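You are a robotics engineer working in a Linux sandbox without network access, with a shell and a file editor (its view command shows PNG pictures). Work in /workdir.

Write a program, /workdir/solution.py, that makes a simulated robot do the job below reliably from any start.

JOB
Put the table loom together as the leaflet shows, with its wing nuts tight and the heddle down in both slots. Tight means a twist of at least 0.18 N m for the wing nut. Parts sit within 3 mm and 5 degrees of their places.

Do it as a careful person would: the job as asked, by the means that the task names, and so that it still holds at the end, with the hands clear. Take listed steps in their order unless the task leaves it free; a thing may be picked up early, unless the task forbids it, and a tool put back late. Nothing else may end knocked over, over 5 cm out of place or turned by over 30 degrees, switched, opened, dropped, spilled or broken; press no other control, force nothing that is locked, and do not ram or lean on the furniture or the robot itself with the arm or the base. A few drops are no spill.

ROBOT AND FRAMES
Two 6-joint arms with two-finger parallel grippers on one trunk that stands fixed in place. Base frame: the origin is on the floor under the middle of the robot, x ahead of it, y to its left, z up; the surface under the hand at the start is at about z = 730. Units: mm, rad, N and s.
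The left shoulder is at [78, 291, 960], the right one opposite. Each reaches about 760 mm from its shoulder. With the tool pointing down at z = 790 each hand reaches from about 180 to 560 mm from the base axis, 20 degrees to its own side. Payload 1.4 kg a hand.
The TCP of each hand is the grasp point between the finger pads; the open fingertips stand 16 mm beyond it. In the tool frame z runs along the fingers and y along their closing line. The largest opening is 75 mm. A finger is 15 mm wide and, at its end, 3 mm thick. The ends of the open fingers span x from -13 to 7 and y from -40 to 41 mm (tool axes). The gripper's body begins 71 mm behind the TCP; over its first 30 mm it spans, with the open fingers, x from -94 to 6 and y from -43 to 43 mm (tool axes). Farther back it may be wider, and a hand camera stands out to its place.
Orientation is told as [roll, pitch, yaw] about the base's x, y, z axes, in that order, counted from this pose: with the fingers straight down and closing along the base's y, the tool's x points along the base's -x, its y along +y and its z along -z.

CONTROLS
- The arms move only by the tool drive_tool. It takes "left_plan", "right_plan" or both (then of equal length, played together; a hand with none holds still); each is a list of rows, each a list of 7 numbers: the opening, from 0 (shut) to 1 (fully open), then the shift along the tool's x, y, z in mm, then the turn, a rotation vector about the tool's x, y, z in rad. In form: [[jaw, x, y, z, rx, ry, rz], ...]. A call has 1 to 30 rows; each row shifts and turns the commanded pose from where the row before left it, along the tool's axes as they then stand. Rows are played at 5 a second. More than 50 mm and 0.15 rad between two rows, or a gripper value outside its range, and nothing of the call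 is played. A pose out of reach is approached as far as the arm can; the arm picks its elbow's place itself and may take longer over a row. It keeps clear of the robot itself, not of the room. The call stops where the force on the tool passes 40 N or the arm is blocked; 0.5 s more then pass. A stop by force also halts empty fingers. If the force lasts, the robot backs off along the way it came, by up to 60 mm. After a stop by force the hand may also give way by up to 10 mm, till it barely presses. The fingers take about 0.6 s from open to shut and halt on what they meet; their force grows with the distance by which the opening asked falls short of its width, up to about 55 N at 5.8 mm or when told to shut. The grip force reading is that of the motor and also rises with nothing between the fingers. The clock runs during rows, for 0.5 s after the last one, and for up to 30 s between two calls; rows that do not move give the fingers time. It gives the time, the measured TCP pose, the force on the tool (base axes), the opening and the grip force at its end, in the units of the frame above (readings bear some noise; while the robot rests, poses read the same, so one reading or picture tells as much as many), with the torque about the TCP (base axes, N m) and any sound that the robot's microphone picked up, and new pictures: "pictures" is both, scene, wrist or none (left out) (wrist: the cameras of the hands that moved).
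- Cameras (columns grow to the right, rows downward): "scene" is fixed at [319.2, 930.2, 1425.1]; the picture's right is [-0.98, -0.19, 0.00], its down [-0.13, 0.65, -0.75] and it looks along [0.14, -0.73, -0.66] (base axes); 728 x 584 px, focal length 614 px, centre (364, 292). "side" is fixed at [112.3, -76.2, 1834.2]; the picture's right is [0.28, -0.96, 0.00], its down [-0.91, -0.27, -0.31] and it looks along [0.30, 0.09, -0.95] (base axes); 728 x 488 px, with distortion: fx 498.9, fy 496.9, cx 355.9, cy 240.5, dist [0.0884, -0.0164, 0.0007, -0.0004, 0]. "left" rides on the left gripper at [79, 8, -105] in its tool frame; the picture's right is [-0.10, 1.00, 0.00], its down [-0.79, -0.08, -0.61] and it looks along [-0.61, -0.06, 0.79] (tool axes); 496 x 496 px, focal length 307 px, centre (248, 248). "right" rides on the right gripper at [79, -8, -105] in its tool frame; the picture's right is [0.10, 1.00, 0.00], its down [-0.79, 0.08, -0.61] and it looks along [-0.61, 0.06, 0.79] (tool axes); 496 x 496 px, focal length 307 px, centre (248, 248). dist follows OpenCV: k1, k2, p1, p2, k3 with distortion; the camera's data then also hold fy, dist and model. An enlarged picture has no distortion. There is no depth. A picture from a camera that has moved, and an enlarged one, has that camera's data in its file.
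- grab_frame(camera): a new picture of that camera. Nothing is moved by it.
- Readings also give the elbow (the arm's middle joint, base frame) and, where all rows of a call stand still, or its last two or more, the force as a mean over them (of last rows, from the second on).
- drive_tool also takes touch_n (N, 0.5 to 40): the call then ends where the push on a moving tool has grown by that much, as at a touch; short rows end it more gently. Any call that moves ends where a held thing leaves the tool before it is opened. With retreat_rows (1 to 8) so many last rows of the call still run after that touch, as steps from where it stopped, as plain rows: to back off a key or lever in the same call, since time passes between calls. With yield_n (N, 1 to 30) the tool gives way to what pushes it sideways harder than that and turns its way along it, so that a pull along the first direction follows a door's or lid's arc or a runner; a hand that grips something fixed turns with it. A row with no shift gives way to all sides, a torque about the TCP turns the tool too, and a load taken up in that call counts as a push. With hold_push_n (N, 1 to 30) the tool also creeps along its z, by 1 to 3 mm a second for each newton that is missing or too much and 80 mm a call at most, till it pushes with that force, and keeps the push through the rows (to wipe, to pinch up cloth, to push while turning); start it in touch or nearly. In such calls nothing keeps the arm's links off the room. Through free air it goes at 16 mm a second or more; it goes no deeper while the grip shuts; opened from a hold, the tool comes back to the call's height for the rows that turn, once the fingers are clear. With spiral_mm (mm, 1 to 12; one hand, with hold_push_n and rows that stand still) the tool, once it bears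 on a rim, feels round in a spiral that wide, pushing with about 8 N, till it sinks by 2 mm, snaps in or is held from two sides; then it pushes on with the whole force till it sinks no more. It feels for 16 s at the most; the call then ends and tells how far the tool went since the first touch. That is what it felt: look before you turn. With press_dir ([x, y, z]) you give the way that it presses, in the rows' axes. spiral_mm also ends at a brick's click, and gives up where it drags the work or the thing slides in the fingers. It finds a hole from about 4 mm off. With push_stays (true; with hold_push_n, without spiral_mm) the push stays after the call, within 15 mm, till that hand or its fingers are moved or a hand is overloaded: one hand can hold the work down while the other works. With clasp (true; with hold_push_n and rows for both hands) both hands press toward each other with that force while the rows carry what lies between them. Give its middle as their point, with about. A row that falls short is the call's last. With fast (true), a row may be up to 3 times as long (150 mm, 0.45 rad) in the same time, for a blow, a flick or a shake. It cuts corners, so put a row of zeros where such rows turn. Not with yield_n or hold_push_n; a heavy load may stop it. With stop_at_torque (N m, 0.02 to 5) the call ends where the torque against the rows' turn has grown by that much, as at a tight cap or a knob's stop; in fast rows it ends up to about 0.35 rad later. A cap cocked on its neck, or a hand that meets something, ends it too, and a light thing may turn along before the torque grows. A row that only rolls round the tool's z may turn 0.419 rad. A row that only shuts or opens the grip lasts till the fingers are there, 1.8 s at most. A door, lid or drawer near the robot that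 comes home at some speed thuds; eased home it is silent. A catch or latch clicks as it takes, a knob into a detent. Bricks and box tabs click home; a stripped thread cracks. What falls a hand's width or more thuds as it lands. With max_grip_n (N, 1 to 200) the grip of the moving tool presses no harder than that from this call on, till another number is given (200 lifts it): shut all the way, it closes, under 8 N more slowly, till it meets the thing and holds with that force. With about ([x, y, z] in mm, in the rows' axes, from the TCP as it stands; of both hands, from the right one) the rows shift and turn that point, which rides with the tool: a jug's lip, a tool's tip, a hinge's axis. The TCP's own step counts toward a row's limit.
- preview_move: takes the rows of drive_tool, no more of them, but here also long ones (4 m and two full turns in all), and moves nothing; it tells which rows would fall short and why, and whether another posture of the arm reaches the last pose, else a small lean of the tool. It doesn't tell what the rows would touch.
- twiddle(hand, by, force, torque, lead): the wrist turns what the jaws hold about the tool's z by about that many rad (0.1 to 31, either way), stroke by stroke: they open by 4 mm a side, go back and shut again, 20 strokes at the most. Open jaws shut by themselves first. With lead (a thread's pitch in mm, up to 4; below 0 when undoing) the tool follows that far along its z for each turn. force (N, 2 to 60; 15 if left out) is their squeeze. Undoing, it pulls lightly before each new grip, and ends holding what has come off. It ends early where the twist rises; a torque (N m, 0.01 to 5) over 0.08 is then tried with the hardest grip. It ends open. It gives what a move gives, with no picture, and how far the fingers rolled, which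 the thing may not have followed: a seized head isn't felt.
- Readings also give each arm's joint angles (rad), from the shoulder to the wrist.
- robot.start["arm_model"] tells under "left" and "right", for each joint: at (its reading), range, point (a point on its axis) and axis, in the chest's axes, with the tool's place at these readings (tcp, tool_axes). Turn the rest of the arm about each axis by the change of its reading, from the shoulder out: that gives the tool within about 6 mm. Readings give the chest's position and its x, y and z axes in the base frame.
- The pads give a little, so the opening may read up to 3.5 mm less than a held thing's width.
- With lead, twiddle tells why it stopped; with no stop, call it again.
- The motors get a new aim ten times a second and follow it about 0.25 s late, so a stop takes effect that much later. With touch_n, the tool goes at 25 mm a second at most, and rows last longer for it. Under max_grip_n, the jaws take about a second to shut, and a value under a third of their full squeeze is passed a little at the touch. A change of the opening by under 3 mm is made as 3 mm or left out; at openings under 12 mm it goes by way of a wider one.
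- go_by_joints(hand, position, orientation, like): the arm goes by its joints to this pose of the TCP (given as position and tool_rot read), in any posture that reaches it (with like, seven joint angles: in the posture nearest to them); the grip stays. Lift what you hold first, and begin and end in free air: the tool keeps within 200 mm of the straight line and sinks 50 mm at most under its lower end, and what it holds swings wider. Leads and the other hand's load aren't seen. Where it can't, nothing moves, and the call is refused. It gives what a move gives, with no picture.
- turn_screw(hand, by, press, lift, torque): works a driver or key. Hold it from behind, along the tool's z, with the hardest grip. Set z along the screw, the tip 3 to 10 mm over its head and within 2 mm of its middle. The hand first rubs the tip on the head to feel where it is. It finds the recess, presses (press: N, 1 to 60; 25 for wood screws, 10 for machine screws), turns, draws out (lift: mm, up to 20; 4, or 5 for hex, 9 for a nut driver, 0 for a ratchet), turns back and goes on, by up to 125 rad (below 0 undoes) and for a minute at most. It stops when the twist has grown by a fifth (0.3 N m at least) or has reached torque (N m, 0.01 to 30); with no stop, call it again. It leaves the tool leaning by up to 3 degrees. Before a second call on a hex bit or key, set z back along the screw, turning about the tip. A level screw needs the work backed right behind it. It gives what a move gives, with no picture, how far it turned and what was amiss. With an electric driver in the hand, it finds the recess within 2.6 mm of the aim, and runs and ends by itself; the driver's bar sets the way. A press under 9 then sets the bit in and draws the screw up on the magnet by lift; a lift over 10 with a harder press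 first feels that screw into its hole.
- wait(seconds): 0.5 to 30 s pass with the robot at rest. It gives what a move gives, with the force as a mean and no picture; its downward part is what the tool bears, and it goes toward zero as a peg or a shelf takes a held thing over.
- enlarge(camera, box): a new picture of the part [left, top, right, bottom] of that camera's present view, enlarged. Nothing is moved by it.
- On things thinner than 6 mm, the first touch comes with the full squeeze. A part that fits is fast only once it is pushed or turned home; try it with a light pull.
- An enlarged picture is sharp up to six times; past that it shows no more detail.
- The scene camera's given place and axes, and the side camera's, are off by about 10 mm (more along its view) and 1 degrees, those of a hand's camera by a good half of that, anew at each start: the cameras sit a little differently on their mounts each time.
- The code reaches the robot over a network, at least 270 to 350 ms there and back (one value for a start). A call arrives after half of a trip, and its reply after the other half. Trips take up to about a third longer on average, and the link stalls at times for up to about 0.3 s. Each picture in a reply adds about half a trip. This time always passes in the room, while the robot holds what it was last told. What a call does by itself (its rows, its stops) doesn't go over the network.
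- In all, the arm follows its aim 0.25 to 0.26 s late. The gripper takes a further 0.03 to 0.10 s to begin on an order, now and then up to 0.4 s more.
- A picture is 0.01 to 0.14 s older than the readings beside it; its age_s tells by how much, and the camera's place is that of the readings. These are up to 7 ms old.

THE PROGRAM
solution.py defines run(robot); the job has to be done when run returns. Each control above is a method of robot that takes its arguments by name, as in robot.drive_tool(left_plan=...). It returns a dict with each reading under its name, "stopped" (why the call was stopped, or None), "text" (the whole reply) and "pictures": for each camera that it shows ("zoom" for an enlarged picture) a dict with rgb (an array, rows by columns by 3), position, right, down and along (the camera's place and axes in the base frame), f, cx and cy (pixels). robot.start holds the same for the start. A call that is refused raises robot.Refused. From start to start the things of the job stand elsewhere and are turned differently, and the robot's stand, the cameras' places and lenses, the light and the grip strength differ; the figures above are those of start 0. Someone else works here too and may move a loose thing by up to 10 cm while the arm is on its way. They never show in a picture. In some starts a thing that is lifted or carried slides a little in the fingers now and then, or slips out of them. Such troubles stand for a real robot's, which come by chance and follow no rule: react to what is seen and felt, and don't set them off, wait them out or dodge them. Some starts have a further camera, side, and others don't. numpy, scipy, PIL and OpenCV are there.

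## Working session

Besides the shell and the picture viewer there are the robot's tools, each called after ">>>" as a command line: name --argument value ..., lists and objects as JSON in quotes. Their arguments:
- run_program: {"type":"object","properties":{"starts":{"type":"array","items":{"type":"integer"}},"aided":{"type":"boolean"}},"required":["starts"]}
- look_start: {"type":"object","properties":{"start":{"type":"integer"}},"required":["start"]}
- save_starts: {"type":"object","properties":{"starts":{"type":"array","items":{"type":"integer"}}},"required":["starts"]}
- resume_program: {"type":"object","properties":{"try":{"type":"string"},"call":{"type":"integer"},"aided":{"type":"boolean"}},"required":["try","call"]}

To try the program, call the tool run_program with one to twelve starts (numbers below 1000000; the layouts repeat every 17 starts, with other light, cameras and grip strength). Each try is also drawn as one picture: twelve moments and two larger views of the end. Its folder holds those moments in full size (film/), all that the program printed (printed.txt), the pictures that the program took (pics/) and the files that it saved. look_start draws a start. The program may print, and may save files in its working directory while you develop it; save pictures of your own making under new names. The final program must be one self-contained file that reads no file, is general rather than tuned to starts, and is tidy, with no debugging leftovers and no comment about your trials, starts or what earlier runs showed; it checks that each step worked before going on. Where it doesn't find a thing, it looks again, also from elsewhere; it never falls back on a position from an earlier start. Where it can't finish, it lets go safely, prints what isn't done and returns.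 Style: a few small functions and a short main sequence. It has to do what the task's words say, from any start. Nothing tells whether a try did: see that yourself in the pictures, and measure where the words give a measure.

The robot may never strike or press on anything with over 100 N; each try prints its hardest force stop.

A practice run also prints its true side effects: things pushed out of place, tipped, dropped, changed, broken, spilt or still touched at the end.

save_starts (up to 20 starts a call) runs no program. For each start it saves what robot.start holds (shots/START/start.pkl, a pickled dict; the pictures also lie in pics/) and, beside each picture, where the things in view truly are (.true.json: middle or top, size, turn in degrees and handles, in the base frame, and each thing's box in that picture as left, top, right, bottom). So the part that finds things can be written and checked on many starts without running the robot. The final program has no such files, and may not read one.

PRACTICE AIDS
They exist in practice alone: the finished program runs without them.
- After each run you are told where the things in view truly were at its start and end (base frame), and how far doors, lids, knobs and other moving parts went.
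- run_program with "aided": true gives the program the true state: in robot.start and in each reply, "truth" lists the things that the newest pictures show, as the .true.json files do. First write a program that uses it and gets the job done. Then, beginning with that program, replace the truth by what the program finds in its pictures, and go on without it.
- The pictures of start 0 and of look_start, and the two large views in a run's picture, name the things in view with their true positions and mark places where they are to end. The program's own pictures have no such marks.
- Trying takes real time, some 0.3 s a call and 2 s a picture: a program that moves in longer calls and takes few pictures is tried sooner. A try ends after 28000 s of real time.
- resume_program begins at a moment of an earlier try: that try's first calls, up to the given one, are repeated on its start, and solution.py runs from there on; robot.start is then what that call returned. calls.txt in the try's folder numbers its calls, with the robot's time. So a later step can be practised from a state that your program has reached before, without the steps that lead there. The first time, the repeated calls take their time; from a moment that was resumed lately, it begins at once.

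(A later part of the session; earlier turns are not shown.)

```bash
cd /workdir && sed -n 1400,1930p solution.py
```

```text
def settle(plan):
    """Tells by the finger gap whether the carried part is still there, and whether it has turned flat against the pads."""
    if plan.arm.gap < 1.5:
        raise Trouble(f"the {plan.part.kind} is not in the hand")
    if plan.arm.gap < plan.grasp.settled.width + 0.3 and plan.grasp is not plan.grasp.settled:
        plan.gripped = plan.held = plan.gripped @ plan.grasp.pose @ inv(plan.grasp.settled.pose)
        plan.grasp = plan.grasp.settled


def see_held(plan):
    """Measures the carried part in the hand, where it may have slid. Gives the views."""
    settle(plan)
    arm, kind, shape = plan.arm, plan.part.kind, plan.part.shape
    views = [look(arm)]
    tool = views[0].tool
    pivot = tool @ inv(PINCH)
    if shape.radius < 60:
        views.append(look(arm, tool @ plan.held, shape.radius + 25))
    else:
        pivot[:3, :3] = (tool @ plan.gripped)[:3, :3]
    spread, span = (3, 0.7, 2, 0.015, 0.04, 0.015), (5 if shape.radius < 60 else 12, 1, 4, 0, 0.06, 0)
    if kind == "nut":  # it may turn between the pads
        spread, span = spread[:5] + (0.25,), span[:5] + (0.4,)
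    elif kind == "heddle":  # seen edge-on, it shows only how it lies across the hand
        spread, span = (0.1, 0.7, 0.1, 0.003, 0.001, 0.015), (0, 1, 0, 0, 0, 0)
    T, quality, _ = search(views, shape, tool @ plan.gripped, spread, span, pivot)
    plan.held = inv(tool) @ T
    return views


def see_from_side(bench, plan, bed):
    """Has the watcher measure how far the carried part has slid and pitched in the hand."""
    shape, tool = plan.part.shape, plan.arm.pose()
    view, hand = look(bench.watcher, raised(bed, 70), 170), hand_shape(round(plan.arm.gap), True)
    loom = bench.see_loom([view], [(shape, tool @ plan.held, 8.0), (hand, tool, 8.0)])
    if loom is not None:
        tool = loom @ inv(bed) @ tool
        pivot = frame((tool @ inv(PINCH))[:3, 3], (tool @ plan.held)[:3, :3])
        T, quality, _ = search([view], shape, tool @ plan.held, (8, 0.1, 4, 0.001, 0.06, 0.001), (18, 0, 8, 0, 0.14, 0),
                               pivot, [(hand, tool, 2.0), (bench.loom, loom, 0.0)])
        if quality > 0.3:
            plan.held = inv(tool) @ T
            plan.gripped = plan.gripped @ twist(untwist(inv(plan.gripped) @ plan.held) * (1, 0, 1, 0, 1, 0))


def measure(bench, plan):
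    """Measures the carried part in the hand and the bed. Gives the bed's pose as the hand's camera sees it now."""
    views = see_held(plan)
    if plan.part.kind != "nut" and plan.arm.gap < plan.grasp.least / 2:
        raise Trouble(f"the {plan.part.kind} has slid off the pads")
    shape, T = plan.part.shape, views[0].tool @ plan.held
    bed = bench.locate(views, [(shape, T, 2.0)])
    if bench.watcher:
        see_from_side(bench, plan, bed)
    return bed


def heights(part, T):
    """The heights of the part's two ends when it is at T."""
    return apply(T, np.outer(SIDES, (max(0, part.shape.skin[:, 0].max() - 17), 0, 0)))[:, 2]


def press_home(plan, place):
    """Slides a part down its bolts or pins; where it sticks, eases it and rocks it a little. Gives the height left."""
    arm, held = plan.arm, plan.held
    for attempt in range(4):
        here = inv(place) @ arm.pose() @ held
        rock = twist(np.r_[0, 0, 0, np.cos(2.4 * attempt), np.sin(2.4 * attempt) / 2, 0] * 0.012 * attempt)
        over = place @ shift(*here[:2, 3] / 2, here[2, 3] + 4 * (attempt > 0), yaw_of(here) / 2) @ rock
        if attempt:
            arm.move(over @ inv(held), step=3)
        arm.move(raised(over, place[2, 3] - over[2, 3] - 6) @ inv(held), step=4, touch_n=14)
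        left = heights(plan.part, inv(place) @ arm.pose() @ held).max()
        if left < 3.5 + 1.5 * attempt:
            break
    return left


def approach(bench, plan, gate, height):
    """Carries the part to that height over a gate on the bed. Gives the gate's pose as the camera sees it."""
    aside = shift(35 * (plan.part.shape.radius < 60))
    bench.travel(plan.arm, reachable(plan.arm, raised(bench.bed.pose @ gate @ inv(plan.held) @ aside, height)))
    if plan.part.kind == "heddle":
        bench.watch(bench.bed.pose @ raised(gate, 30))
    return measure(bench, plan) @ gate


def thread(bench, plan, seat):
    """Lowers the carried part in strokes until its holes take the bolts or pins, and slides it home. True if it went.

    Where it comes to rest on their tips instead, that height tells the camera's error of depth.
    """
    arm, part, rests, top, deeper = plan.arm, plan.part, [], -1.2, False
    depth = SEATS[part.kind][1]
    gate = raised(seat, depth)
    aim = approach(bench, plan, gate, 60)
    stroke(arm, raised(aim @ inv(plan.held), 20), 13)  # ends in free air, and so shows how the arm lags
    aim = frame(np.clip(arm.miss(), -9, 9)) @ aim
    for attempt in range(18):
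        if attempt == 2 and part.shape.radius > 60:
            bench.watch(bench.bed.pose @ gate)
            measure(bench, plan)
        used = plan.held
        stroke(arm, aim @ inv(used), 13 + 0.4 * attempt + 5 * deeper)
        if part.kind == "nut" and arm.gap < 1.5:  # a thread that has caught draws the nut out of the fingers
            return True
        bed = measure(bench, plan)
        tool = inv(bed @ gate) @ arm.pose()
        here, off = tool @ plan.held, untwist(tool @ used)
        height = heights(part, here).max()
        caught = height < top - min(5.0, 0.6 * depth)
        deeper = height < top - 1.2 and not caught and not deeper
        if deeper:  # it may just be catching
            continue
        if caught:
            if norm(here[:2, 3]) < 5 and (height > top - 8.3 if part.kind == "nut" else press_home(plan, bed @ seat) < 0.4 * depth):
                return True
        elif height < 5:
            rests.append(height)
            top = sorted(rests)[len(rests) // 2]
        ray = here[:3, 3] - (tool @ arm.mount())[:3, 3]
        bias = ray[:2] / min(ray[2], -0.7 * norm(ray)) * top * (part.shape.radius < 60 and bool(rests))
        x, y, turn = 0.7 * max(0, attempt - 1) ** 0.5 * np.cos(attempt * np.array([2.4, 2.4, 1.0]) - (0, PI / 2, 0))
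        aim = aim @ shift(*((x, y) + bias - off[:2]), 0, turn / 250 - off[5])
    return False


def hang(bench, plan, seat):
    """Lowers the heddle between the blocks and into their slots, lining it up at each stage. True if it went."""
    arm, gate, ears, stage = plan.arm, raised(seat, SEATS["heddle"][1]), shift(z=50), 0
    aim = approach(bench, plan, gate, 85) @ ears
    for attempt in range(24):
        (level, depth), used = ((72, 13), (30, 13), (0, 12), (-16, 1))[stage], plan.held
        stroke(arm, raised(aim @ inv(used @ ears), level), depth)
        tool = inv(measure(bench, plan) @ raised(gate @ ears, level - depth)) @ arm.pose()
        here, off = tool @ plan.held @ ears, untwist(tool @ used @ ears)
        rests, miss = heights(plan.part, here).max() > 7, norm(here[:2, 3] * (1.4, 1)) - attempt / 20
        if stage > 1 and not rests and abs(here[0, 3]) < 1.2 + attempt / 20:
            return True
        aim = aim @ twist(-0.8 * off * (1, stage < 3, stage == 0, 0, stage == 0, stage < 3))
        if rests:
            stage -= stage in (1, 3)
        elif miss < 2 or stage == 2:
            stage = min(stage + 1, 3)
    return False


def let_go(bench, arm, opening, back=0):
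    """Opens the fingers, draws them back along their length by so many mm, and lifts them."""
    arm.move(raised(arm.pose(), -1), step=3)
    arm.grip(opening)
    bench.carried = None
    if back:
        arm.move(reachable(arm, arm.pose() @ shift(z=-back)), step=4)
    arm.move(reachable(arm, raised(arm.pose(), 45)), step=8)


def glances(bench, arm, part):
    """Views of a part: one from where the arms are, then one from the side with each arm."""
    arm.grip(75)
    yield look(bench.watcher, part.pose, 170) if bench.watcher else look(arm)
    for other in sorted(bench.arms, key=lambda other: other is not arm):
        X = side_pose(other, part.pose)
        if X is not None:
            bench.travel(other, X)
            yield look(other, part.pose, 170)


def misfit(bench, view, part):
    """The pose of a part relative to its seat as the view shows it, or None if it is not seen there."""
    bed, others = bench.see_loom([view]), bench.things(part)
    if bed is None:
        return None
    place = bed @ part.seat
    if part.kind == "heddle":
        T, quality, _ = search([view], part.shape, place, (4, 0.5, 4, 0.01, 0.04, 0.004), (8, 0, 15, 0, 0.1, 0), None, others)
    else:
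        fits = [(*fit([view], part.shape, raised(place, z), (2, 2, 2, 0.02, 0.02, 0.03), None, others, (6, 4, 3, 2, 1.5))[:2], z)
                for z in np.arange(0, SEATS[part.kind][1] + 5, 8)]
        T, quality, _ = max(fits, key=lambda r: r[1] - 0.1 * (r[2] > 0))
    bench.set_bed(bed)
    return inv(place) @ T if quality > 0.35 else None


def sits(part, off):
    if part.kind == "heddle":
        return abs(off[0, 3]) < 2.2 and heights(part, off).max() < 4
    return heights(part, off).max() < 4 + SEATS[part.kind][1] / 10 and norm(off[:2, 3]) < 4


def check(bench, arm, part):
    """Looks whether a part sits in its seat. If most views deny it, the part counts as loose again."""
    good, askew = 0, []
    for off in (misfit(bench, view, part) for view in glances(bench, arm, part)):
        if off is not None:
            good, askew = good + sits(part, off), askew + [off] * (not sits(part, off))
        if good > len(askew):
            return
    if not askew:
        bench.lose(part)
    if good < len(askew):
        bench.fix(part, None)
        part.pose = flat(part.pose @ askew[-1], (part.pose @ askew[-1])[2, 3])


def fit_in(bench, plan):
    """Carries out a plan whose target is a seat."""
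    arm, part, seat = plan.arm, plan.part, inv(bench.bed.pose) @ plan.target
    pick(bench, plan)
    if not (hang if part.kind == "heddle" else thread)(bench, plan, seat):
        arm.move(raised(arm.pose(), 30), step=5)
        raise Trouble(f"the {part.kind} does not go on")
    bench.fix(part, seat)
    let_go(bench, arm, plan.grasp.opening)
    if part.kind != "nut":
        check(bench, arm, part)


def put_down(bench, target):
    """Sets the carried part on the table. A fallen one that is tipped up there drops onto its base."""
    plan = bench.carried
    arm, part = plan.arm, plan.part
    bench.travel(arm, reachable(arm, raised(target @ inv(plan.held), 25)))
    see_held(plan)
    target = target @ shift(yaw=yaw_of(inv(target) @ arm.pose() @ plan.held))
    stroke(arm, raised(target @ inv(plan.held), 3), 10)
    T, tipped = arm.pose() @ plan.held, target[2, 2] < 0.95
    part.pose, level = flat(T, max(target[2, 3], T[2, 3])), TABLE if tipped else target[2, 3]
    if tipped:
        part.lay(part.kind, flat(T @ rolled(part.form)))
    let_go(bench, arm, plan.grasp.opening, 25 * tipped)
    inspect(bench, arm, part)
    part.pose = flat(part.pose, level)


def relay(bench, part, seat, avoid=()):
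    """Moves a part to a better place on the table, or sets a fallen one up."""
    plan = righting_plan(bench, part) if part.fallen else relay_plan(bench, part, seat, avoid)
    if plan is None:
        rake(bench, part)
    else:
        pick(bench, plan)
        put_down(bench, plan.target)


# ---------------------------------------------------------------- tightening

FORK, WIDE, HALF_TURN = 19.0, 48.0, PI + 0.15
FORK_SLANTS = [(0, 0), (0.12, 0), (0.24, 0), (0, -0.1), (0.2, 0.1), (0, -0.2), (0.2, 0.2), (0.1, -0.28)]  # tilt and lean
TIGHT, FIRM = 0.26, 0.33  # N m beyond the wrist's own friction: the least that counts, and what is aimed at


class Fork:
    """A way to swing a hand half a turn about a nut, with a fingertip on each side of its hub."""

    def __init__(self, arm, nut, tilt, lean):
        out = nut - arm.chain.foot
        heading = np.arctan2(out[1], out[0])
        self.arm, self.nut, self.tilt, self.idle = arm, nut, tilt, [0.08] * 3
        self.lean = rot(lean * np.array([np.sin(heading), -np.cos(heading), 0] if lean > 0 else [0, -1, 0]))
        self.first, self.last = heading + HALF_TURN / 2, heading - HALF_TURN / 2
        self.slack = min(ease(arm, self.pose(h, 11), 0) for h in np.linspace(self.first, self.last, 9))

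    def pose(self, heading, rise, turn=0.0):
        return shift(*self.nut + (0, 0, rise), turn) @ frame(R=self.lean) @ tool_pose((0, 0, 0), heading, self.tilt) @ PINCH

    def swing(self, end, gap, step=0.22, **options):
        """Sets the fingers to a gap and turns them to a heading, step rad in a row; wide ones keep higher. True if not stopped."""
        arm, middle = self.arm, (self.first + self.last) / 2
        start = middle + wrap(yaw_of(frame(R=self.lean.T) @ arm.pose(arm.goal) @ frame(R=DOWN)) - middle)
        arm.jaw, rise = gap / 75, 12 if gap == FORK else 21
        path = [arm.joints(self.pose(h, rise)) for h in np.linspace(start, end, int(abs(end - start) / step) + 2)]
        return arm.follow(path, swing=1.23 * step, fast=step > 0.12, **options)

    def spin(self, wings, low):
        """Runs the nut down by up to half a turn, a low one slowly. Tells how much speaks for its being snug, from 0 to 1."""
        lag = wrap(wings - self.first, PI)
        if abs(lag) > 0.7:
            self.swing(self.first - (-0.2 - lag) % PI, WIDE)
        if not self.swing(self.last, FORK, 0.1 if low else 0.22, stop_at_torque=0.2):
            return 1.0 if "torque" in str(self.arm.reply["stopped"]) else 0.65
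        self.idle.append(self.arm.reply[self.arm.side + "_wrist_torque"][2])
        return float(self.torque() > 0.13)

    def wrench(self, wings):
        """Pinches the nut across its wing tips and turns it in small steps until it is firm. Gives the torque."""
        arm, start = self.arm, self.last + 0.35 + (wings + PI / 2 - self.last - 0.35) % PI
        self.swing(start, WIDE)
        arm.move(self.pose(start - 0.3, 9.5, 0.3), step=4)
        arm.grip(0)
        span, peak = arm.gap, 0.0
        for turn in np.linspace(0.15, -0.45, 5):
            arm.move(self.pose(start - 0.3, 9.5, turn))
            peak = max(peak, self.torque() * (arm.gap > 25))
            if peak > FIRM or arm.gap < span - 0.5:
                break
        return peak

    def torque(self):
        return self.arm.reply[self.arm.side + "_wrist_torque"][2] - np.median(self.idle)


def best_fork(bench, nut):
    """The most upright fork with ample slack, or else the one with the most."""
    forks = []
    for (tilt, lean), arm in product(FORK_SLANTS, sorted(bench.arms, key=lambda arm: distance(arm, frame(nut)))):
        fork = Fork(arm, nut, tilt, lean)
        forks.append((fork.slack - bench.doubt(arm, fork.pose(fork.first, 0)) / 30, fork))
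        if forks[-1][0] > 0.14:
            break
    return max(forks, key=lambda r: r[0])[1]


def see_nut(bench, view, nut):
    """Measures a nut on its bolt. Gives its pose as the view shows it, or None if it is not seen there."""
    bed = bench.locate([view])
    T, quality, _ = max((fit([view], nut.shape, X, (0.4, 0.4, 2, 0.001, 0.001, 0.3), reaches=(4, 3, 2, 1.5))
                         for X in bed @ nut.seat @ turns(16)[:8]), key=lambda r: r[1])
    if quality > 0.33:
        nut.seat = shift(*nut.seat[:2, 3], np.clip((inv(bed) @ T)[2, 3], 68, 74), yaw_of(inv(bed) @ T))
        return bed @ nut.seat


def tighten(bench, nut):
    """Runs a nut down with the fingers as a fork around its wings, then wrenches it until the wrist feels it tight."""
    nut.tightenings += 1
    fork = best_fork(bench, apply(bench.bed.pose, (*nut.seat[:2, 3], 68)))
    arm, snug, torques = fork.arm, 0.0, [0.0]
    arm.jaw = WIDE / 75
    bench.travel(arm, reachable(arm, raised(fork.pose(fork.first, 21), 35)))
    for step in range(40):
        seen = see_nut(bench, look(arm), nut)
        if seen is None or max(torques) > FIRM or sum(t > TIGHT for t in torques) > 1 or len(torques) > 5:
            break
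        fork.nut, height = seen[:3, 3], nut.seat[2, 3] - 68
        if step == 0:
            stroke(arm, fork.pose(fork.first, 33), 12)
        elif snug >= 1:
            torques.append(fork.wrench(yaw_of(seen)))
            snug = float(torques[-1] > 0.1)
        else:
            snug += fork.spin(yaw_of(seen), height < 2.2) * (height < 2.5) + 0.35 * (height < 0.5)
        fork.swing(fork.first, WIDE)
        arm.trim()
    nut.tight = max(torques) > TIGHT and nut.seat[2, 3] < 70.5
    if not nut.tight:
        bench.mishaps.append((arm, arm.pose()))
    arm.move(reachable(arm, raised(arm.pose(), 40)), step=10)
    if seen is None and all(see_nut(bench, view, nut) is None for view in glances(bench, arm, nut)):
        bench.lose(nut)


# ---------------------------------------------------------------- what lies too far

def rake(bench, part):
    """Draws a part that no grasp reaches nearer, with the flat of the shut fingers laid on its top."""
    def laid(hold):
        return frame(part.pose[:3, 3] + (0, 0, part.shape.skin[:, 2].max() + 8.5)) @ hold

    def worth(hold):
        return min(100 * arm.slack(laid(hold)), room(laid(hold), 0, bench.things(part)) - 3)

    arm = min(bench.arms, key=lambda a: distance(a, part.pose))
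    heading = np.arctan2(*(part.pose[:3, 3] - arm.chain.foot)[1::-1])
    hold = max((tool_pose((0, 0, 0), heading + 0.3 * side, tilt) @ shift(yaw=-side * PI / 2) @ shift(8, 0, 5)
                for tilt, side in product(np.arange(0.9, 1.3, 0.025), SIDES)), key=worth)
    count_move(part)
    if worth(hold) < -5:
        bench.lose(part, "is out of reach")
    bench.travel(arm, reachable(arm, raised(laid(hold), 50)))
    arm.grip(0)
    inspect(bench, arm, part)
    stroke(arm, reachable(arm, raised(laid(hold), 28)), 8)
    inspect(bench, arm, part)
    X = frame(np.clip(arm.miss(), -9, 9)) @ laid(hold)
    stroke(arm, X, 5)
    arm.move(shift(-75 * np.cos(heading), -75 * np.sin(heading), -5) @ X, step=3)
    part.pose = flat(frame((arm.pose() - laid(hold))[:3, 3]) @ part.pose)
    arm.move(raised(arm.pose(), 40), step=6)
    inspect(bench, arm, part)
    part.pose = flat(part.pose)


def within_reach(bench, bed, slack):
    """Whether, with the bed at that pose, the long parts can be put in and the nuts turned."""
    places = [(kind, bed @ seat) for kind in ("beam", "rail", "shuttle") for seat in SEATS[kind][0]]
    return (all(any(service(arm, *place) > slack for arm in bench.arms) for place in places)
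            and all(best_fork(bench, apply(bed, (*at, 68))).slack > slack for at in BOLTS))


def tow(bench, at, way):
    """Hooks a finger behind a bolt and tows the bed that way."""
    def hook(heading, tilt):
        return tool_pose(apply(bench.bed.pose, (*at, 42)), np.arctan2(way[1], way[0]) + heading, tilt) @ shift(5)

    def worth(arm, *how):
        return min(ease(arm, frame(t * way) @ hook(*how), 0) for t in (0, 1.5)) + min(0, room(hook(*how), 12, things) - 8)

    things = bench.things(bench.bed)
    arm, *how = max(product(bench.arms, (PI / 2, -PI / 2), (0, 0.2, -0.2)), key=lambda w: worth(*w))
    arm.jaw = 40 / 75
    bench.travel(arm, reachable(arm, raised(hook(*how), 70)))
    bench.locate([look(arm)])
    stroke(arm, raised(hook(*how), 20), 20)
    arm.grip(12)
    goal, aim = frame(way) @ hook(*how), np.zeros(3)
    for _ in range(4):
        arm.move(frame(aim) @ goal, step=5)
        aim = np.clip(aim + 0.8 * (goal - arm.pose())[:3, 3], -40, 40)
    let_go(bench, arm, 40)
    bench.set_bed(frame(way / 2) @ bench.bed.pose)
    arm.jaw = 1.0
    views = bench.circle_bed(arm, [(400, 0, 0)])
    bench.set_bed(fit(views, SHAPES["bed top"], bench.bed.pose, (20, 20, 1, 0.004, 0.004, 0.2), None, (), (30, 30, 24, 18, 12, 8), "pale")[0])
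    bench.locate(views)


def bring_bed(bench):
    """If need be, tows the bed until a hand can swing about each of its bolts."""
    def sweep(goal):
        return [(bench.bed.shape, between(start, goal, t) @ shift(yaw=yaw)) for t, yaw in ((0.5, 0.1), (0.5, -0.1), (1, 0))]

    def in_way(goal):
        return [p for p in bench.loose() if any(clearance(*s, p.shape, p.pose) < 12 for s in sweep(goal))]

    start = bench.bed.pose
    if bench.seated() or within_reach(bench, start, 0.07):
        return
    shifts = sorted(product(range(-120, 50, 10), range(-100, 101, 20)), key=norm)
    goals = list(islice((T for T in (shift(*s) @ start for s in shifts) if within_reach(bench, T, 0.13)), 8))
    if not goals:
        raise Trouble("the bed's bolts are out of reach")
    goal = min(goals, key=lambda T: norm((T - start)[:2, 3]) + sum(p.shape.radius for p in in_way(T)))
    for part in in_way(goal):
        relay(bench, part, SEATS[part.kind][0][0], sweep(goal))
    for _ in range(8):
        ways = [apply(goal, (*at, 0)) - apply(bench.bed.pose, (*at, 0)) for at in BOLTS]
        at, way = max(zip(BOLTS, ways), key=lambda w: norm(w[1]) + w[1] @ bench.bed.pose[:3, :2] @ w[0] / 135)
        tow(bench, at, way * min(1, 40 / norm(way)))
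        if within_reach(bench, bench.bed.pose, 0.08):
            return
    raise Trouble("the bed does not come near enough")


def clear_around(bench):
    """Moves away the nuts and blocks that the finished frame would wall in."""
    walls = [(SHAPES[kind], bench.bed.pose @ seat) for kind in ("rail", "beam", "nut") for seat in SEATS[kind][0]]
    for part in bench.loose("nut", "block"):
        if not bench.seated() and norm((part.pose - bench.bed.pose)[:2, 3]) < 250:
            if not any(take.has_room(bench, take.source, walls) for take in takes(bench, part, part.pose)):
                relay(bench, part, SEATS[part.kind][0][0], [(bench.bed.shape, shift(-40) @ bench.bed.pose)])


# ---------------------------------------------------------------- the job

def open_seats(bench, kind):
    return [s for s in SEATS[kind][0] if all(norm((s - p.seat)[:2, 3]) > 5 for p in bench.seated(kind))]


def install(bench, kind):
    """Brings one more part of a kind to its seat, or else nearer to it."""
    parts, seats = bench.loose(kind), open_seats(bench, kind)
    if not parts:
        raise Trouble(f"a {kind} is not found")
    plans = [[None if part.fallen else direct_plan(bench, part, part.pose, seat) for seat in seats] for part in parts]
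    costs = np.array([[plan.cost if plan else 7 + norm((part.pose - bench.bed.pose @ seat)[:2, 3]) / 500
                       for seat, plan in zip(seats, row)] for part, row in zip(parts, plans)])
    far = [(bench.bed.pose @ seat)[:2, 3] @ (1, 0.3) for seat in seats]  # tightening may turn the bed, so far nuts go first
    _, _, i, j = min((bench.vain(kind, parts[i].pose), -far[j] if kind == "nut" else costs[i, j], i, j)
                     for i, j in zip(*linear_sum_assignment(costs)))
    part, plan = parts[i], plans[i][j]
    if plan is None or (plan.bend(plan.source) < 0.54 and part.moves < 2 and relay_plan(bench, part, seats[j])):
        relay(bench, part, seats[j])
    else:
        fit_in(bench, plan)


def assemble(bench):
    """Takes the leaflet's steps that are still open, in their order."""
    bring_bed(bench)
    clear_around(bench)
    for kind in SEATS:
        while True:
            slack_nuts = [nut for nut in bench.seated("nut") if not nut.tight and nut.tightenings < 3]
            if slack_nuts:
                tighten(bench, slack_nuts[0])
            elif open_seats(bench, kind):
                with suppress(Misplan):
                    install(bench, kind)
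            else:
                break


def release(bench):
    """Frees the hand after a mishap: what it still holds goes back to where it lay, or onto bare table."""
    arm, plan = bench.busy, bench.carried
    if arm is None:
        return
    bench.mishaps.append((arm, arm.pose()))
    if plan and plan.part.seat is None and arm.gap > 1.5:
        spots = free_spots(bench, plan.part) if abs(plan.source[2, 3] - TABLE) > 15 or plan.part.kind == "heddle" else []
        with suppress(Trouble):
            put_down(bench, next(drop_spots(bench, plan, spots, arm), plan.source))
    with suppress(Trouble):
        if bench.carried:
            let_go(bench, arm, arm.gap + 15)


def report(bench):
    missing = [f"{len(open_seats(bench, kind))} x {kind}" for kind in SEATS if open_seats(bench, kind)]
    missing += ["tightening a nut" for nut in bench.seated("nut") if not nut.tight]
    print("Not done: " + ", ".join(missing) if missing else "The loom is put together.")


def run(robot):
    bench = Bench(robot)
    progress = []
    while len(progress) < 7 or max(progress[-7:]) > max(progress[:-7], default=0):  # seven fruitless attempts end it
        try:
            bench.explore(len(progress))
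            assemble(bench)
            break
        except Trouble as trouble:
            print(f"Looking again: {trouble}.")
            release(bench)
            progress.append(sum(1 + part.tight for part in bench.seated()))
    for arm in bench.arms:
        with suppress(Trouble):
            bench.park(arm)
    report(bench)
```

```bash
cd /workdir && for s in 1821 1822 1832; do echo == $s; awk '/^TIGHTEN/{if(n<12 && buf!="")print buf; buf=$0; n=0; on=1; next} on&&/^(PLAN|TROUBLE|END)/{if(n<12)print buf; buf=""; on=0} on{ if($1=="step")n=99; if($1=="nut"||$1=="turn"||$1=="bed"||$1=="show") {buf=buf"\n"$0}}' runs/050_start$s/notes.txt | cut -c1-170 | tail -60; done; awk 'length>125' solution.py | wc -l; awk 'length>120' solution.py | wc -l
```

```text
== 1821
nut 0.52 5.57 14.72 []
 turn 0.0 [ 1.86 -0.39 -8.85] T 0.0 18.8 t 3494.9 call 728
   bed 0.62 [-0.13  0.11  1.11 -0.35  0.16 -0.04]
  show 163
nut 0.56 5.17 22.42 []
 turn 0.0 [-0.04 -0.89 -0.53] T 0.01 18.8 t 3502.71 call 732
   bed 0.63 [ 0.   -0.18  1.11 -0.36  0.13 -0.01]
  show 164
nut 0.36 5.19 14.63 []
 turn 0.0 [-0.76 -2.28 -8.56] T -0.07 19.0 t 3514.83 call 735
   bed 0.63 [ 0.45 -0.11  1.32 -0.4   0.04 -0.1 ]
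  show 165
nut 0.53 4.43 25.02 []
 turn 0.0 [-1.24 -1.   -1.14] T 0.02 19.0 t 3522.45 call 739
   bed 0.63 [ 0.2  -0.02  0.9  -0.36  0.16  0.04]
  show 166
nut 0.4 4.67 17.58 []
 turn 0.0 [-5.68 -2.62 -2.28] T -0.06 19.0 t 3532.38 call 742
   bed 0.62 [ 0.15  0.05  1.09 -0.39  0.16  0.01]
  show 167
nut 0.54 4.06 31.17 []
 turn 0.0 [-1.18 -1.47 -1.37] T 0.0 19.2 t 3541.36 call 746
   bed 0.61 [-0.66 -0.04  1.35 -0.37  0.18 -0.02]
  show 168
nut 0.52 3.81 -166.65 []
 turn 0.0 [-0.45 -4.28 -9.  ] T -0.02 19.0 t 3552.81 call 749
   bed 0.63 [ 0.21  0.03  1.07 -0.36  0.2  -0.01]
  show 169
nut 0.59 3.46 -148.88 []
 turn 0.0 [-1.03 -1.12 -1.79] T -0.02 19.5 t 3561.83 call 753
   bed 0.63 [-0.45  0.39  1.21 -0.37  0.15  0.1 ]
  show 170
nut 0.54 3.37 13.61 []
 turn 0.0 [-3.91 -2.17 -4.4 ] T -0.03 17.5 t 3572.67 call 756
   bed 0.62 [-0.   -0.04  1.22 -0.34  0.17 -0.02]
  show 171
nut 0.55 3.02 18.72 []
 turn 0.0 [-1.11 -2.31 -8.71] T -0.05 18.5 t 3583.07 call 759
   bed 0.62 [ 0.31 -0.24  1.03 -0.36  0.16 -0.12]
  show 172
nut 0.58 2.61 25.67 []
 turn 0.0 [-0.55 -0.77 -1.82] T -0.03 18.8 t 3590.68 call 763
   bed 0.62 [ 0.39 -0.28  1.23 -0.35  0.2  -0.02]
  show 173
nut 0.44 2.53 -169.83 []
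 turn 0.0 [-0.2  -2.72 -8.9 ] T -0.01 18.8 t 3601.06 call 766
   bed 0.61 [ 0.35  0.31  1.45 -0.32  0.16 -0.02]
  show 174
nut 0.55 1.92 -153.98 []
 turn 0.0 [ 2.09 -0.81 -1.57] T -0.04 18.8 t 3611.26 call 770
   bed 0.63 [ 0.05 -0.07  1.33 -0.3   0.09 -0.03]
  show 175
nut 0.53 2.03 7.85 []
 turn 0.0 [ 0.17 -2.72 -3.41] T -0.02 19.0 t 3631.73 call 774
   bed 0.61 [-0.88  0.12  1.2  -0.37  0.27  0.1 ]
  show 176
nut 0.31 2.49 162.96 []
   bed 0.64 [ 0.23 -0.39  1.55 -0.36 -0.07 -0.24]
  show 177
nut 0.34 1.88 161.13 []
== 1822
TIGHTEN right 0.12 0.0 0.18 call 441
   bed 0.69 [ 0.4   0.04 -1.66 -0.64 -0.18  0.01]
  show 97
nut 0.59 6.22 126.93 []
 turn 0.0 [-1.72  0.36 -2.62] T -0.11 48.4 t 2805.28 call 444
   bed 0.7 [-0.36 -0.32 -2.44 -0.63 -0.3  -0.01]
  show 98
nut 0.58 6.07 127.21 []
 turn 0.0 [-2.62  0.53  0.66] T -0.03 18.9 t 2811.68 call 447
   bed 0.72 [-1.46 -2.44 -1.73 -0.62 -0.26  0.31]
  show 99
nut 0.41 5.65 148.78 []
 turn 0.0 [-1.36  0.99 -2.6 ] T -0.06 19.0 t 2821.86 call 450
   bed 0.71 [ 0.26 -0.11 -1.79 -0.63 -0.25  0.01]
  show 100
nut 0.38 5.18 147.64 []
 turn 0.0 [ 0.91  0.83 -5.73] T -0.01 19.2 t 2830.45 call 453
   bed 0.71 [-0.29  0.32 -1.94 -0.58 -0.25 -0.01]
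  show 101
nut 0.58 4.53 165.35 []
 turn 0.0 [-0.69  0.99 -4.22] T 0.0 19.5 t 2841.16 call 456
   bed 0.72 [ 0.38 -0.08 -1.62 -0.59 -0.29 -0.01]
  show 102
nut 0.6 4.12 162.87 []
 turn 0.0 [-1.25  1.87 -6.08] T 0.02 18.9 t 2851.71 call 459
   bed 0.71 [-0.14 -0.22 -1.75 -0.62 -0.26 -0.01]
  show 103
nut 0.62 3.63 166.64 []
 turn 0.0 [-1.42  1.39 -5.42] T 0.03 19.0 t 2860.67 call 462
   bed 0.72 [ 0.03  0.05 -1.66 -0.61 -0.26 -0.01]
  show 104
nut 0.61 3.11 163.67 []
 turn 0.0 [-1.91  1.44 -4.75] T -0.01 19.3 t 2869.01 call 465
   bed 0.73 [-0.28  0.12 -1.73 -0.61 -0.25 -0.  ]
  show 105
nut 0.55 2.55 163.79 []
 turn 0.0 [-7.24  1.09 -4.68] T -0.05 18.5 t 2878.43 call 468
   bed 0.72 [ 0.17 -0.64 -1.67 -0.62 -0.26 -0.17]
  show 106
nut 0.57 2.14 -167.13 []
 turn 0.0 [-0.02  0.32 -0.82] T -0.04 18.8 t 2888.17 call 472
   bed 0.72 [ 0.18  0.13 -1.82 -0.59 -0.27 -0.  ]
  show 107
nut 0.32 2.13 -11.73 []
   bed 0.69 [ 0.13  0.75 -2.04 -0.63 -0.11 -0.07]
  show 108
nut 0.31 2.23 -15.53 []
   bed 0.72 [ 2.49  1.92 -5.72 -0.6  -0.42 -0.36]
  show 109
nut 0.57 2.46 -23.46 []
== 1832
TIGHTEN left 0 0.0 0.3 call 757
   bed 0.6 [ 2.87  3.15 -1.49 -0.61  0.51 -0.09]
  show 162
nut 0.49 4.81 55.92 ['nut[378, 213, 813] 56/0']
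 turn 0.0 [-0.12 -0.91  1.98] T -0.07 47.6 t 3717.63 call 762
   bed 0.58 [ 0.19  0.64 -2.31 -0.62  0.57  0.04]
  show 163
nut 0.48 4.71 56.17 ['nut[378, 213, 813] 56/0']
 turn 0.0 [-2.11  1.41  1.2 ] T -0.01 18.8 t 3725.08 call 765
   bed 0.59 [-2.42  0.84 -2.82 -0.65  0.84  0.21]
  show 164
nut 0.33 4.91 115.41 ['nut[378, 213, 813] -70/0']
   bed 0.63 [-0.33 -0.73 -1.32 -0.58  0.58 -0.01]
  show 165
nut 0.48 4.31 108.7 ['nut[378, 213, 813] -70/0']
14
36
```

```bash
cd /workdir && for f in src/[b-y]_*.py src/a_base.py; do awk -v f=$f 'length>120 && !/#dbg$/{print f":"NR": "$0}' $f; done
```

```text
src/b_tparts.py:8:                   *(peg((66 * a, -39), 33.5, 2.2) for a in SIDES), prism([(0, -109), (8, -97), (-8, -97)], 2, (19, 20.1))],
src/b_tparts.py:12:                       *(prism([(58 * a, 3.6 * b), (58 * a, 13 * b), (66 * a, 13 * b), (77.5 * a, 9.2 * b), (77.5 * a, 5 * b)],
src/b_tparts.py:31: FALLS = {  # a part on its side: its roll and turn, its middle's height when upright, and the roll from which it drops back
src/b_tparts.py:46: SHAPES |= {form: Shape([apply(rolled(form), solid) for solid in SHAPES[kind].solids], step=min(3, SHAPES[kind].radius / 15))
src/b_tparts.py:61:     camera = [prism([(91, -101), (72, -116), (105, -119), (86, -134)], 1, (-22, 22)), box((-9, 85), (-14, 14), (-134, -118))]
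src/c_vision.py:165:             total += np.maximum(lines[..., 0] * (n[:, 0] ** 2 - n[:, 1] ** 2) + lines[..., 1] * 2 * n[:, 0] * n[:, 1], 0) @ weight
src/e_arm.py:80:         """Sets the fingers, then drives through joint goals, leading each joint by its friction. True if not stopped."""
src/g_find.py:96:     """Kinds and poses of wanted parts at a level, on free cells of the grid, if seen at least that well; the best first.
src/h_bench.py:59:     best = max((X for X in poses if arm.slack(X) > 0.1 and arm.leeway(X) > 10 and X[0, 3] > 150), key=worth, default=None)
src/h_bench.py:213:         return flat(fit(views, SHAPES[kind], T, (20, 20, 1, 0.004, 0.004, 0.2), None, (), (30, 24, 18, 12), LOOKS[kind][0])[0])
src/h_bench.py:239:         T, quality, _ = search(views, self.loom, self.bed.pose, (4, 4, 3, 0.012, 0.012, 0.012), (12, 12, 0, 0, 0, 0.024),
src/h_bench.py:308:         self.parts = [p for p in self.parts if p.pose[2, 3] > TABLE + 15 or p.fallen or (p.kind == "heddle" and not p.on_stand)]
src/i_plan.py:13:     "shuttle": (7, (20, 0, -20)), "riser": (6, (0,)), "rail": (8, (25, 40, 10, -15)), "beam": (7, (36, 50, 15, -20, -50)),
src/i_plan.py:32:         wide, shut = ([apply(G, tip)[:, 2].min() for tip in hand_shape(round(gap)).solids[:2]] for gap in (self.opening, self.width))
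src/i_plan.py:36:         self.cost = 0.15 * GRIPS[kind][1].index(offset) + 1.5 * abs(tilt) + 6 * abs(lean) + abs(np.sin(2 * yaw)) + 0.2 * abs(yaw)
src/i_plan.py:37:         self.cost = {"heddle": self.cost / 3.5, "wing": 3 + self.cost / 5}.get(kind, self.cost)  # these need slack above all
src/i_plan.py:118:             plans = [take.to(T, 0.05 * abs(take.arm.joints(X)[5]) + 0.6 * np.log(0.3 / slack) + bench.doubt(take.arm, X))
src/i_plan.py:163:     """The best way to put a fallen part down so that it drops onto its base, or else on its side at a handier spot, or None."""
src/j_work.py:11:     """Measures a lying part from where the arm is, unless other things hide it. A poor fit may mean that it has tipped."""
src/j_work.py:27:         return fit([close], shape, X, (5, 5, 3, 0.001, 0.001, 0.25), None, others, (8, 6, 4, 3, 2, 2, 1.5)[0 if small else 4:])[:2]
src/j_work.py:34:         Y, rival, form = max(((*refined(SHAPES[form], spot(view, form, SHAPES[form], part.pose @ turn, 10, others)[0]), form)
src/j_work.py:61:     """Measures the part that is to be taken. Gives the plan up if the part lies well off it or at the end of the reach."""
src/j_work.py:65:     if part.moves < 4 and (norm((T - plan.source)[:2, 3]) > 25 or plan.bend(T) < min(0.44, plan.bend(plan.source) - 0.1)):
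src/j_work.py:131:     """Tells by the finger gap whether the carried part is still there, and whether it has turned flat against the pads."""
src/j_work.py:253:             if norm(here[:2, 3]) < 5 and (height > top - 8.3 if part.kind == "nut" else press_home(plan, bed @ seat) < 0.4 * depth):
src/j_work.py:314:         T, quality, _ = search([view], part.shape, place, (4, 0.5, 4, 0.01, 0.04, 0.004), (8, 0, 15, 0, 0.1, 0), None, others)
src/j_work.py:316:         fits = [(*fit([view], part.shape, raised(place, z), (2, 2, 2, 0.02, 0.02, 0.03), None, others, (6, 4, 3, 2, 1.5))[:2], z)
src/k_nuts.py:4: FORK_SLANTS = [(0, 0), (0.12, 0), (0.24, 0), (0, -0.1), (0.2, 0.1), (0, -0.2), (0.2, 0.2), (0.1, -0.28)]  # tilt and lean
src/k_nuts.py:20:         return shift(*self.nut + (0, 0, rise), turn) @ frame(R=self.lean) @ tool_pose((0, 0, 0), heading, self.tilt) @ PINCH
src/k_nuts.py:23:         """Sets the fingers to a gap and turns them to a heading, step rad in a row; wide ones keep higher. True if not stopped."""
src/k_nuts.py:31:         """Runs the nut down by up to half a turn, a low one slowly. Tells how much speaks for its being snug, from 0 to 1."""
src/l_far.py:50:         return min(ease(arm, frame(t * way) @ hook(*how), 0) for t in (0, 1.5)) + min(0, room(hook(*how), 12, things) - 8)
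src/l_far.py:69:     bench.set_bed(fit(views, SHAPES["bed top"], bench.bed.pose, (20, 20, 1, 0.004, 0.004, 0.2), None, (), (30, 30, 24, 18, 12, 8), "pale")[0])
src/l_far.py:77:         return [(bench.bed.shape, between(start, goal, t) @ shift(yaw=yaw)) for t, yaw in ((0.5, 0.1), (0.5, -0.1), (1, 0))]
src/m_main.py:15:     far = [(bench.bed.pose @ seat)[:2, 3] @ (1, 0.3) for seat in seats]  # tightening may turn the bed, so far nuts go first
src/m_main.py:49:         spots = free_spots(bench, plan.part) if abs(plan.source[2, 3] - TABLE) > 15 or plan.part.kind == "heddle" else []
```

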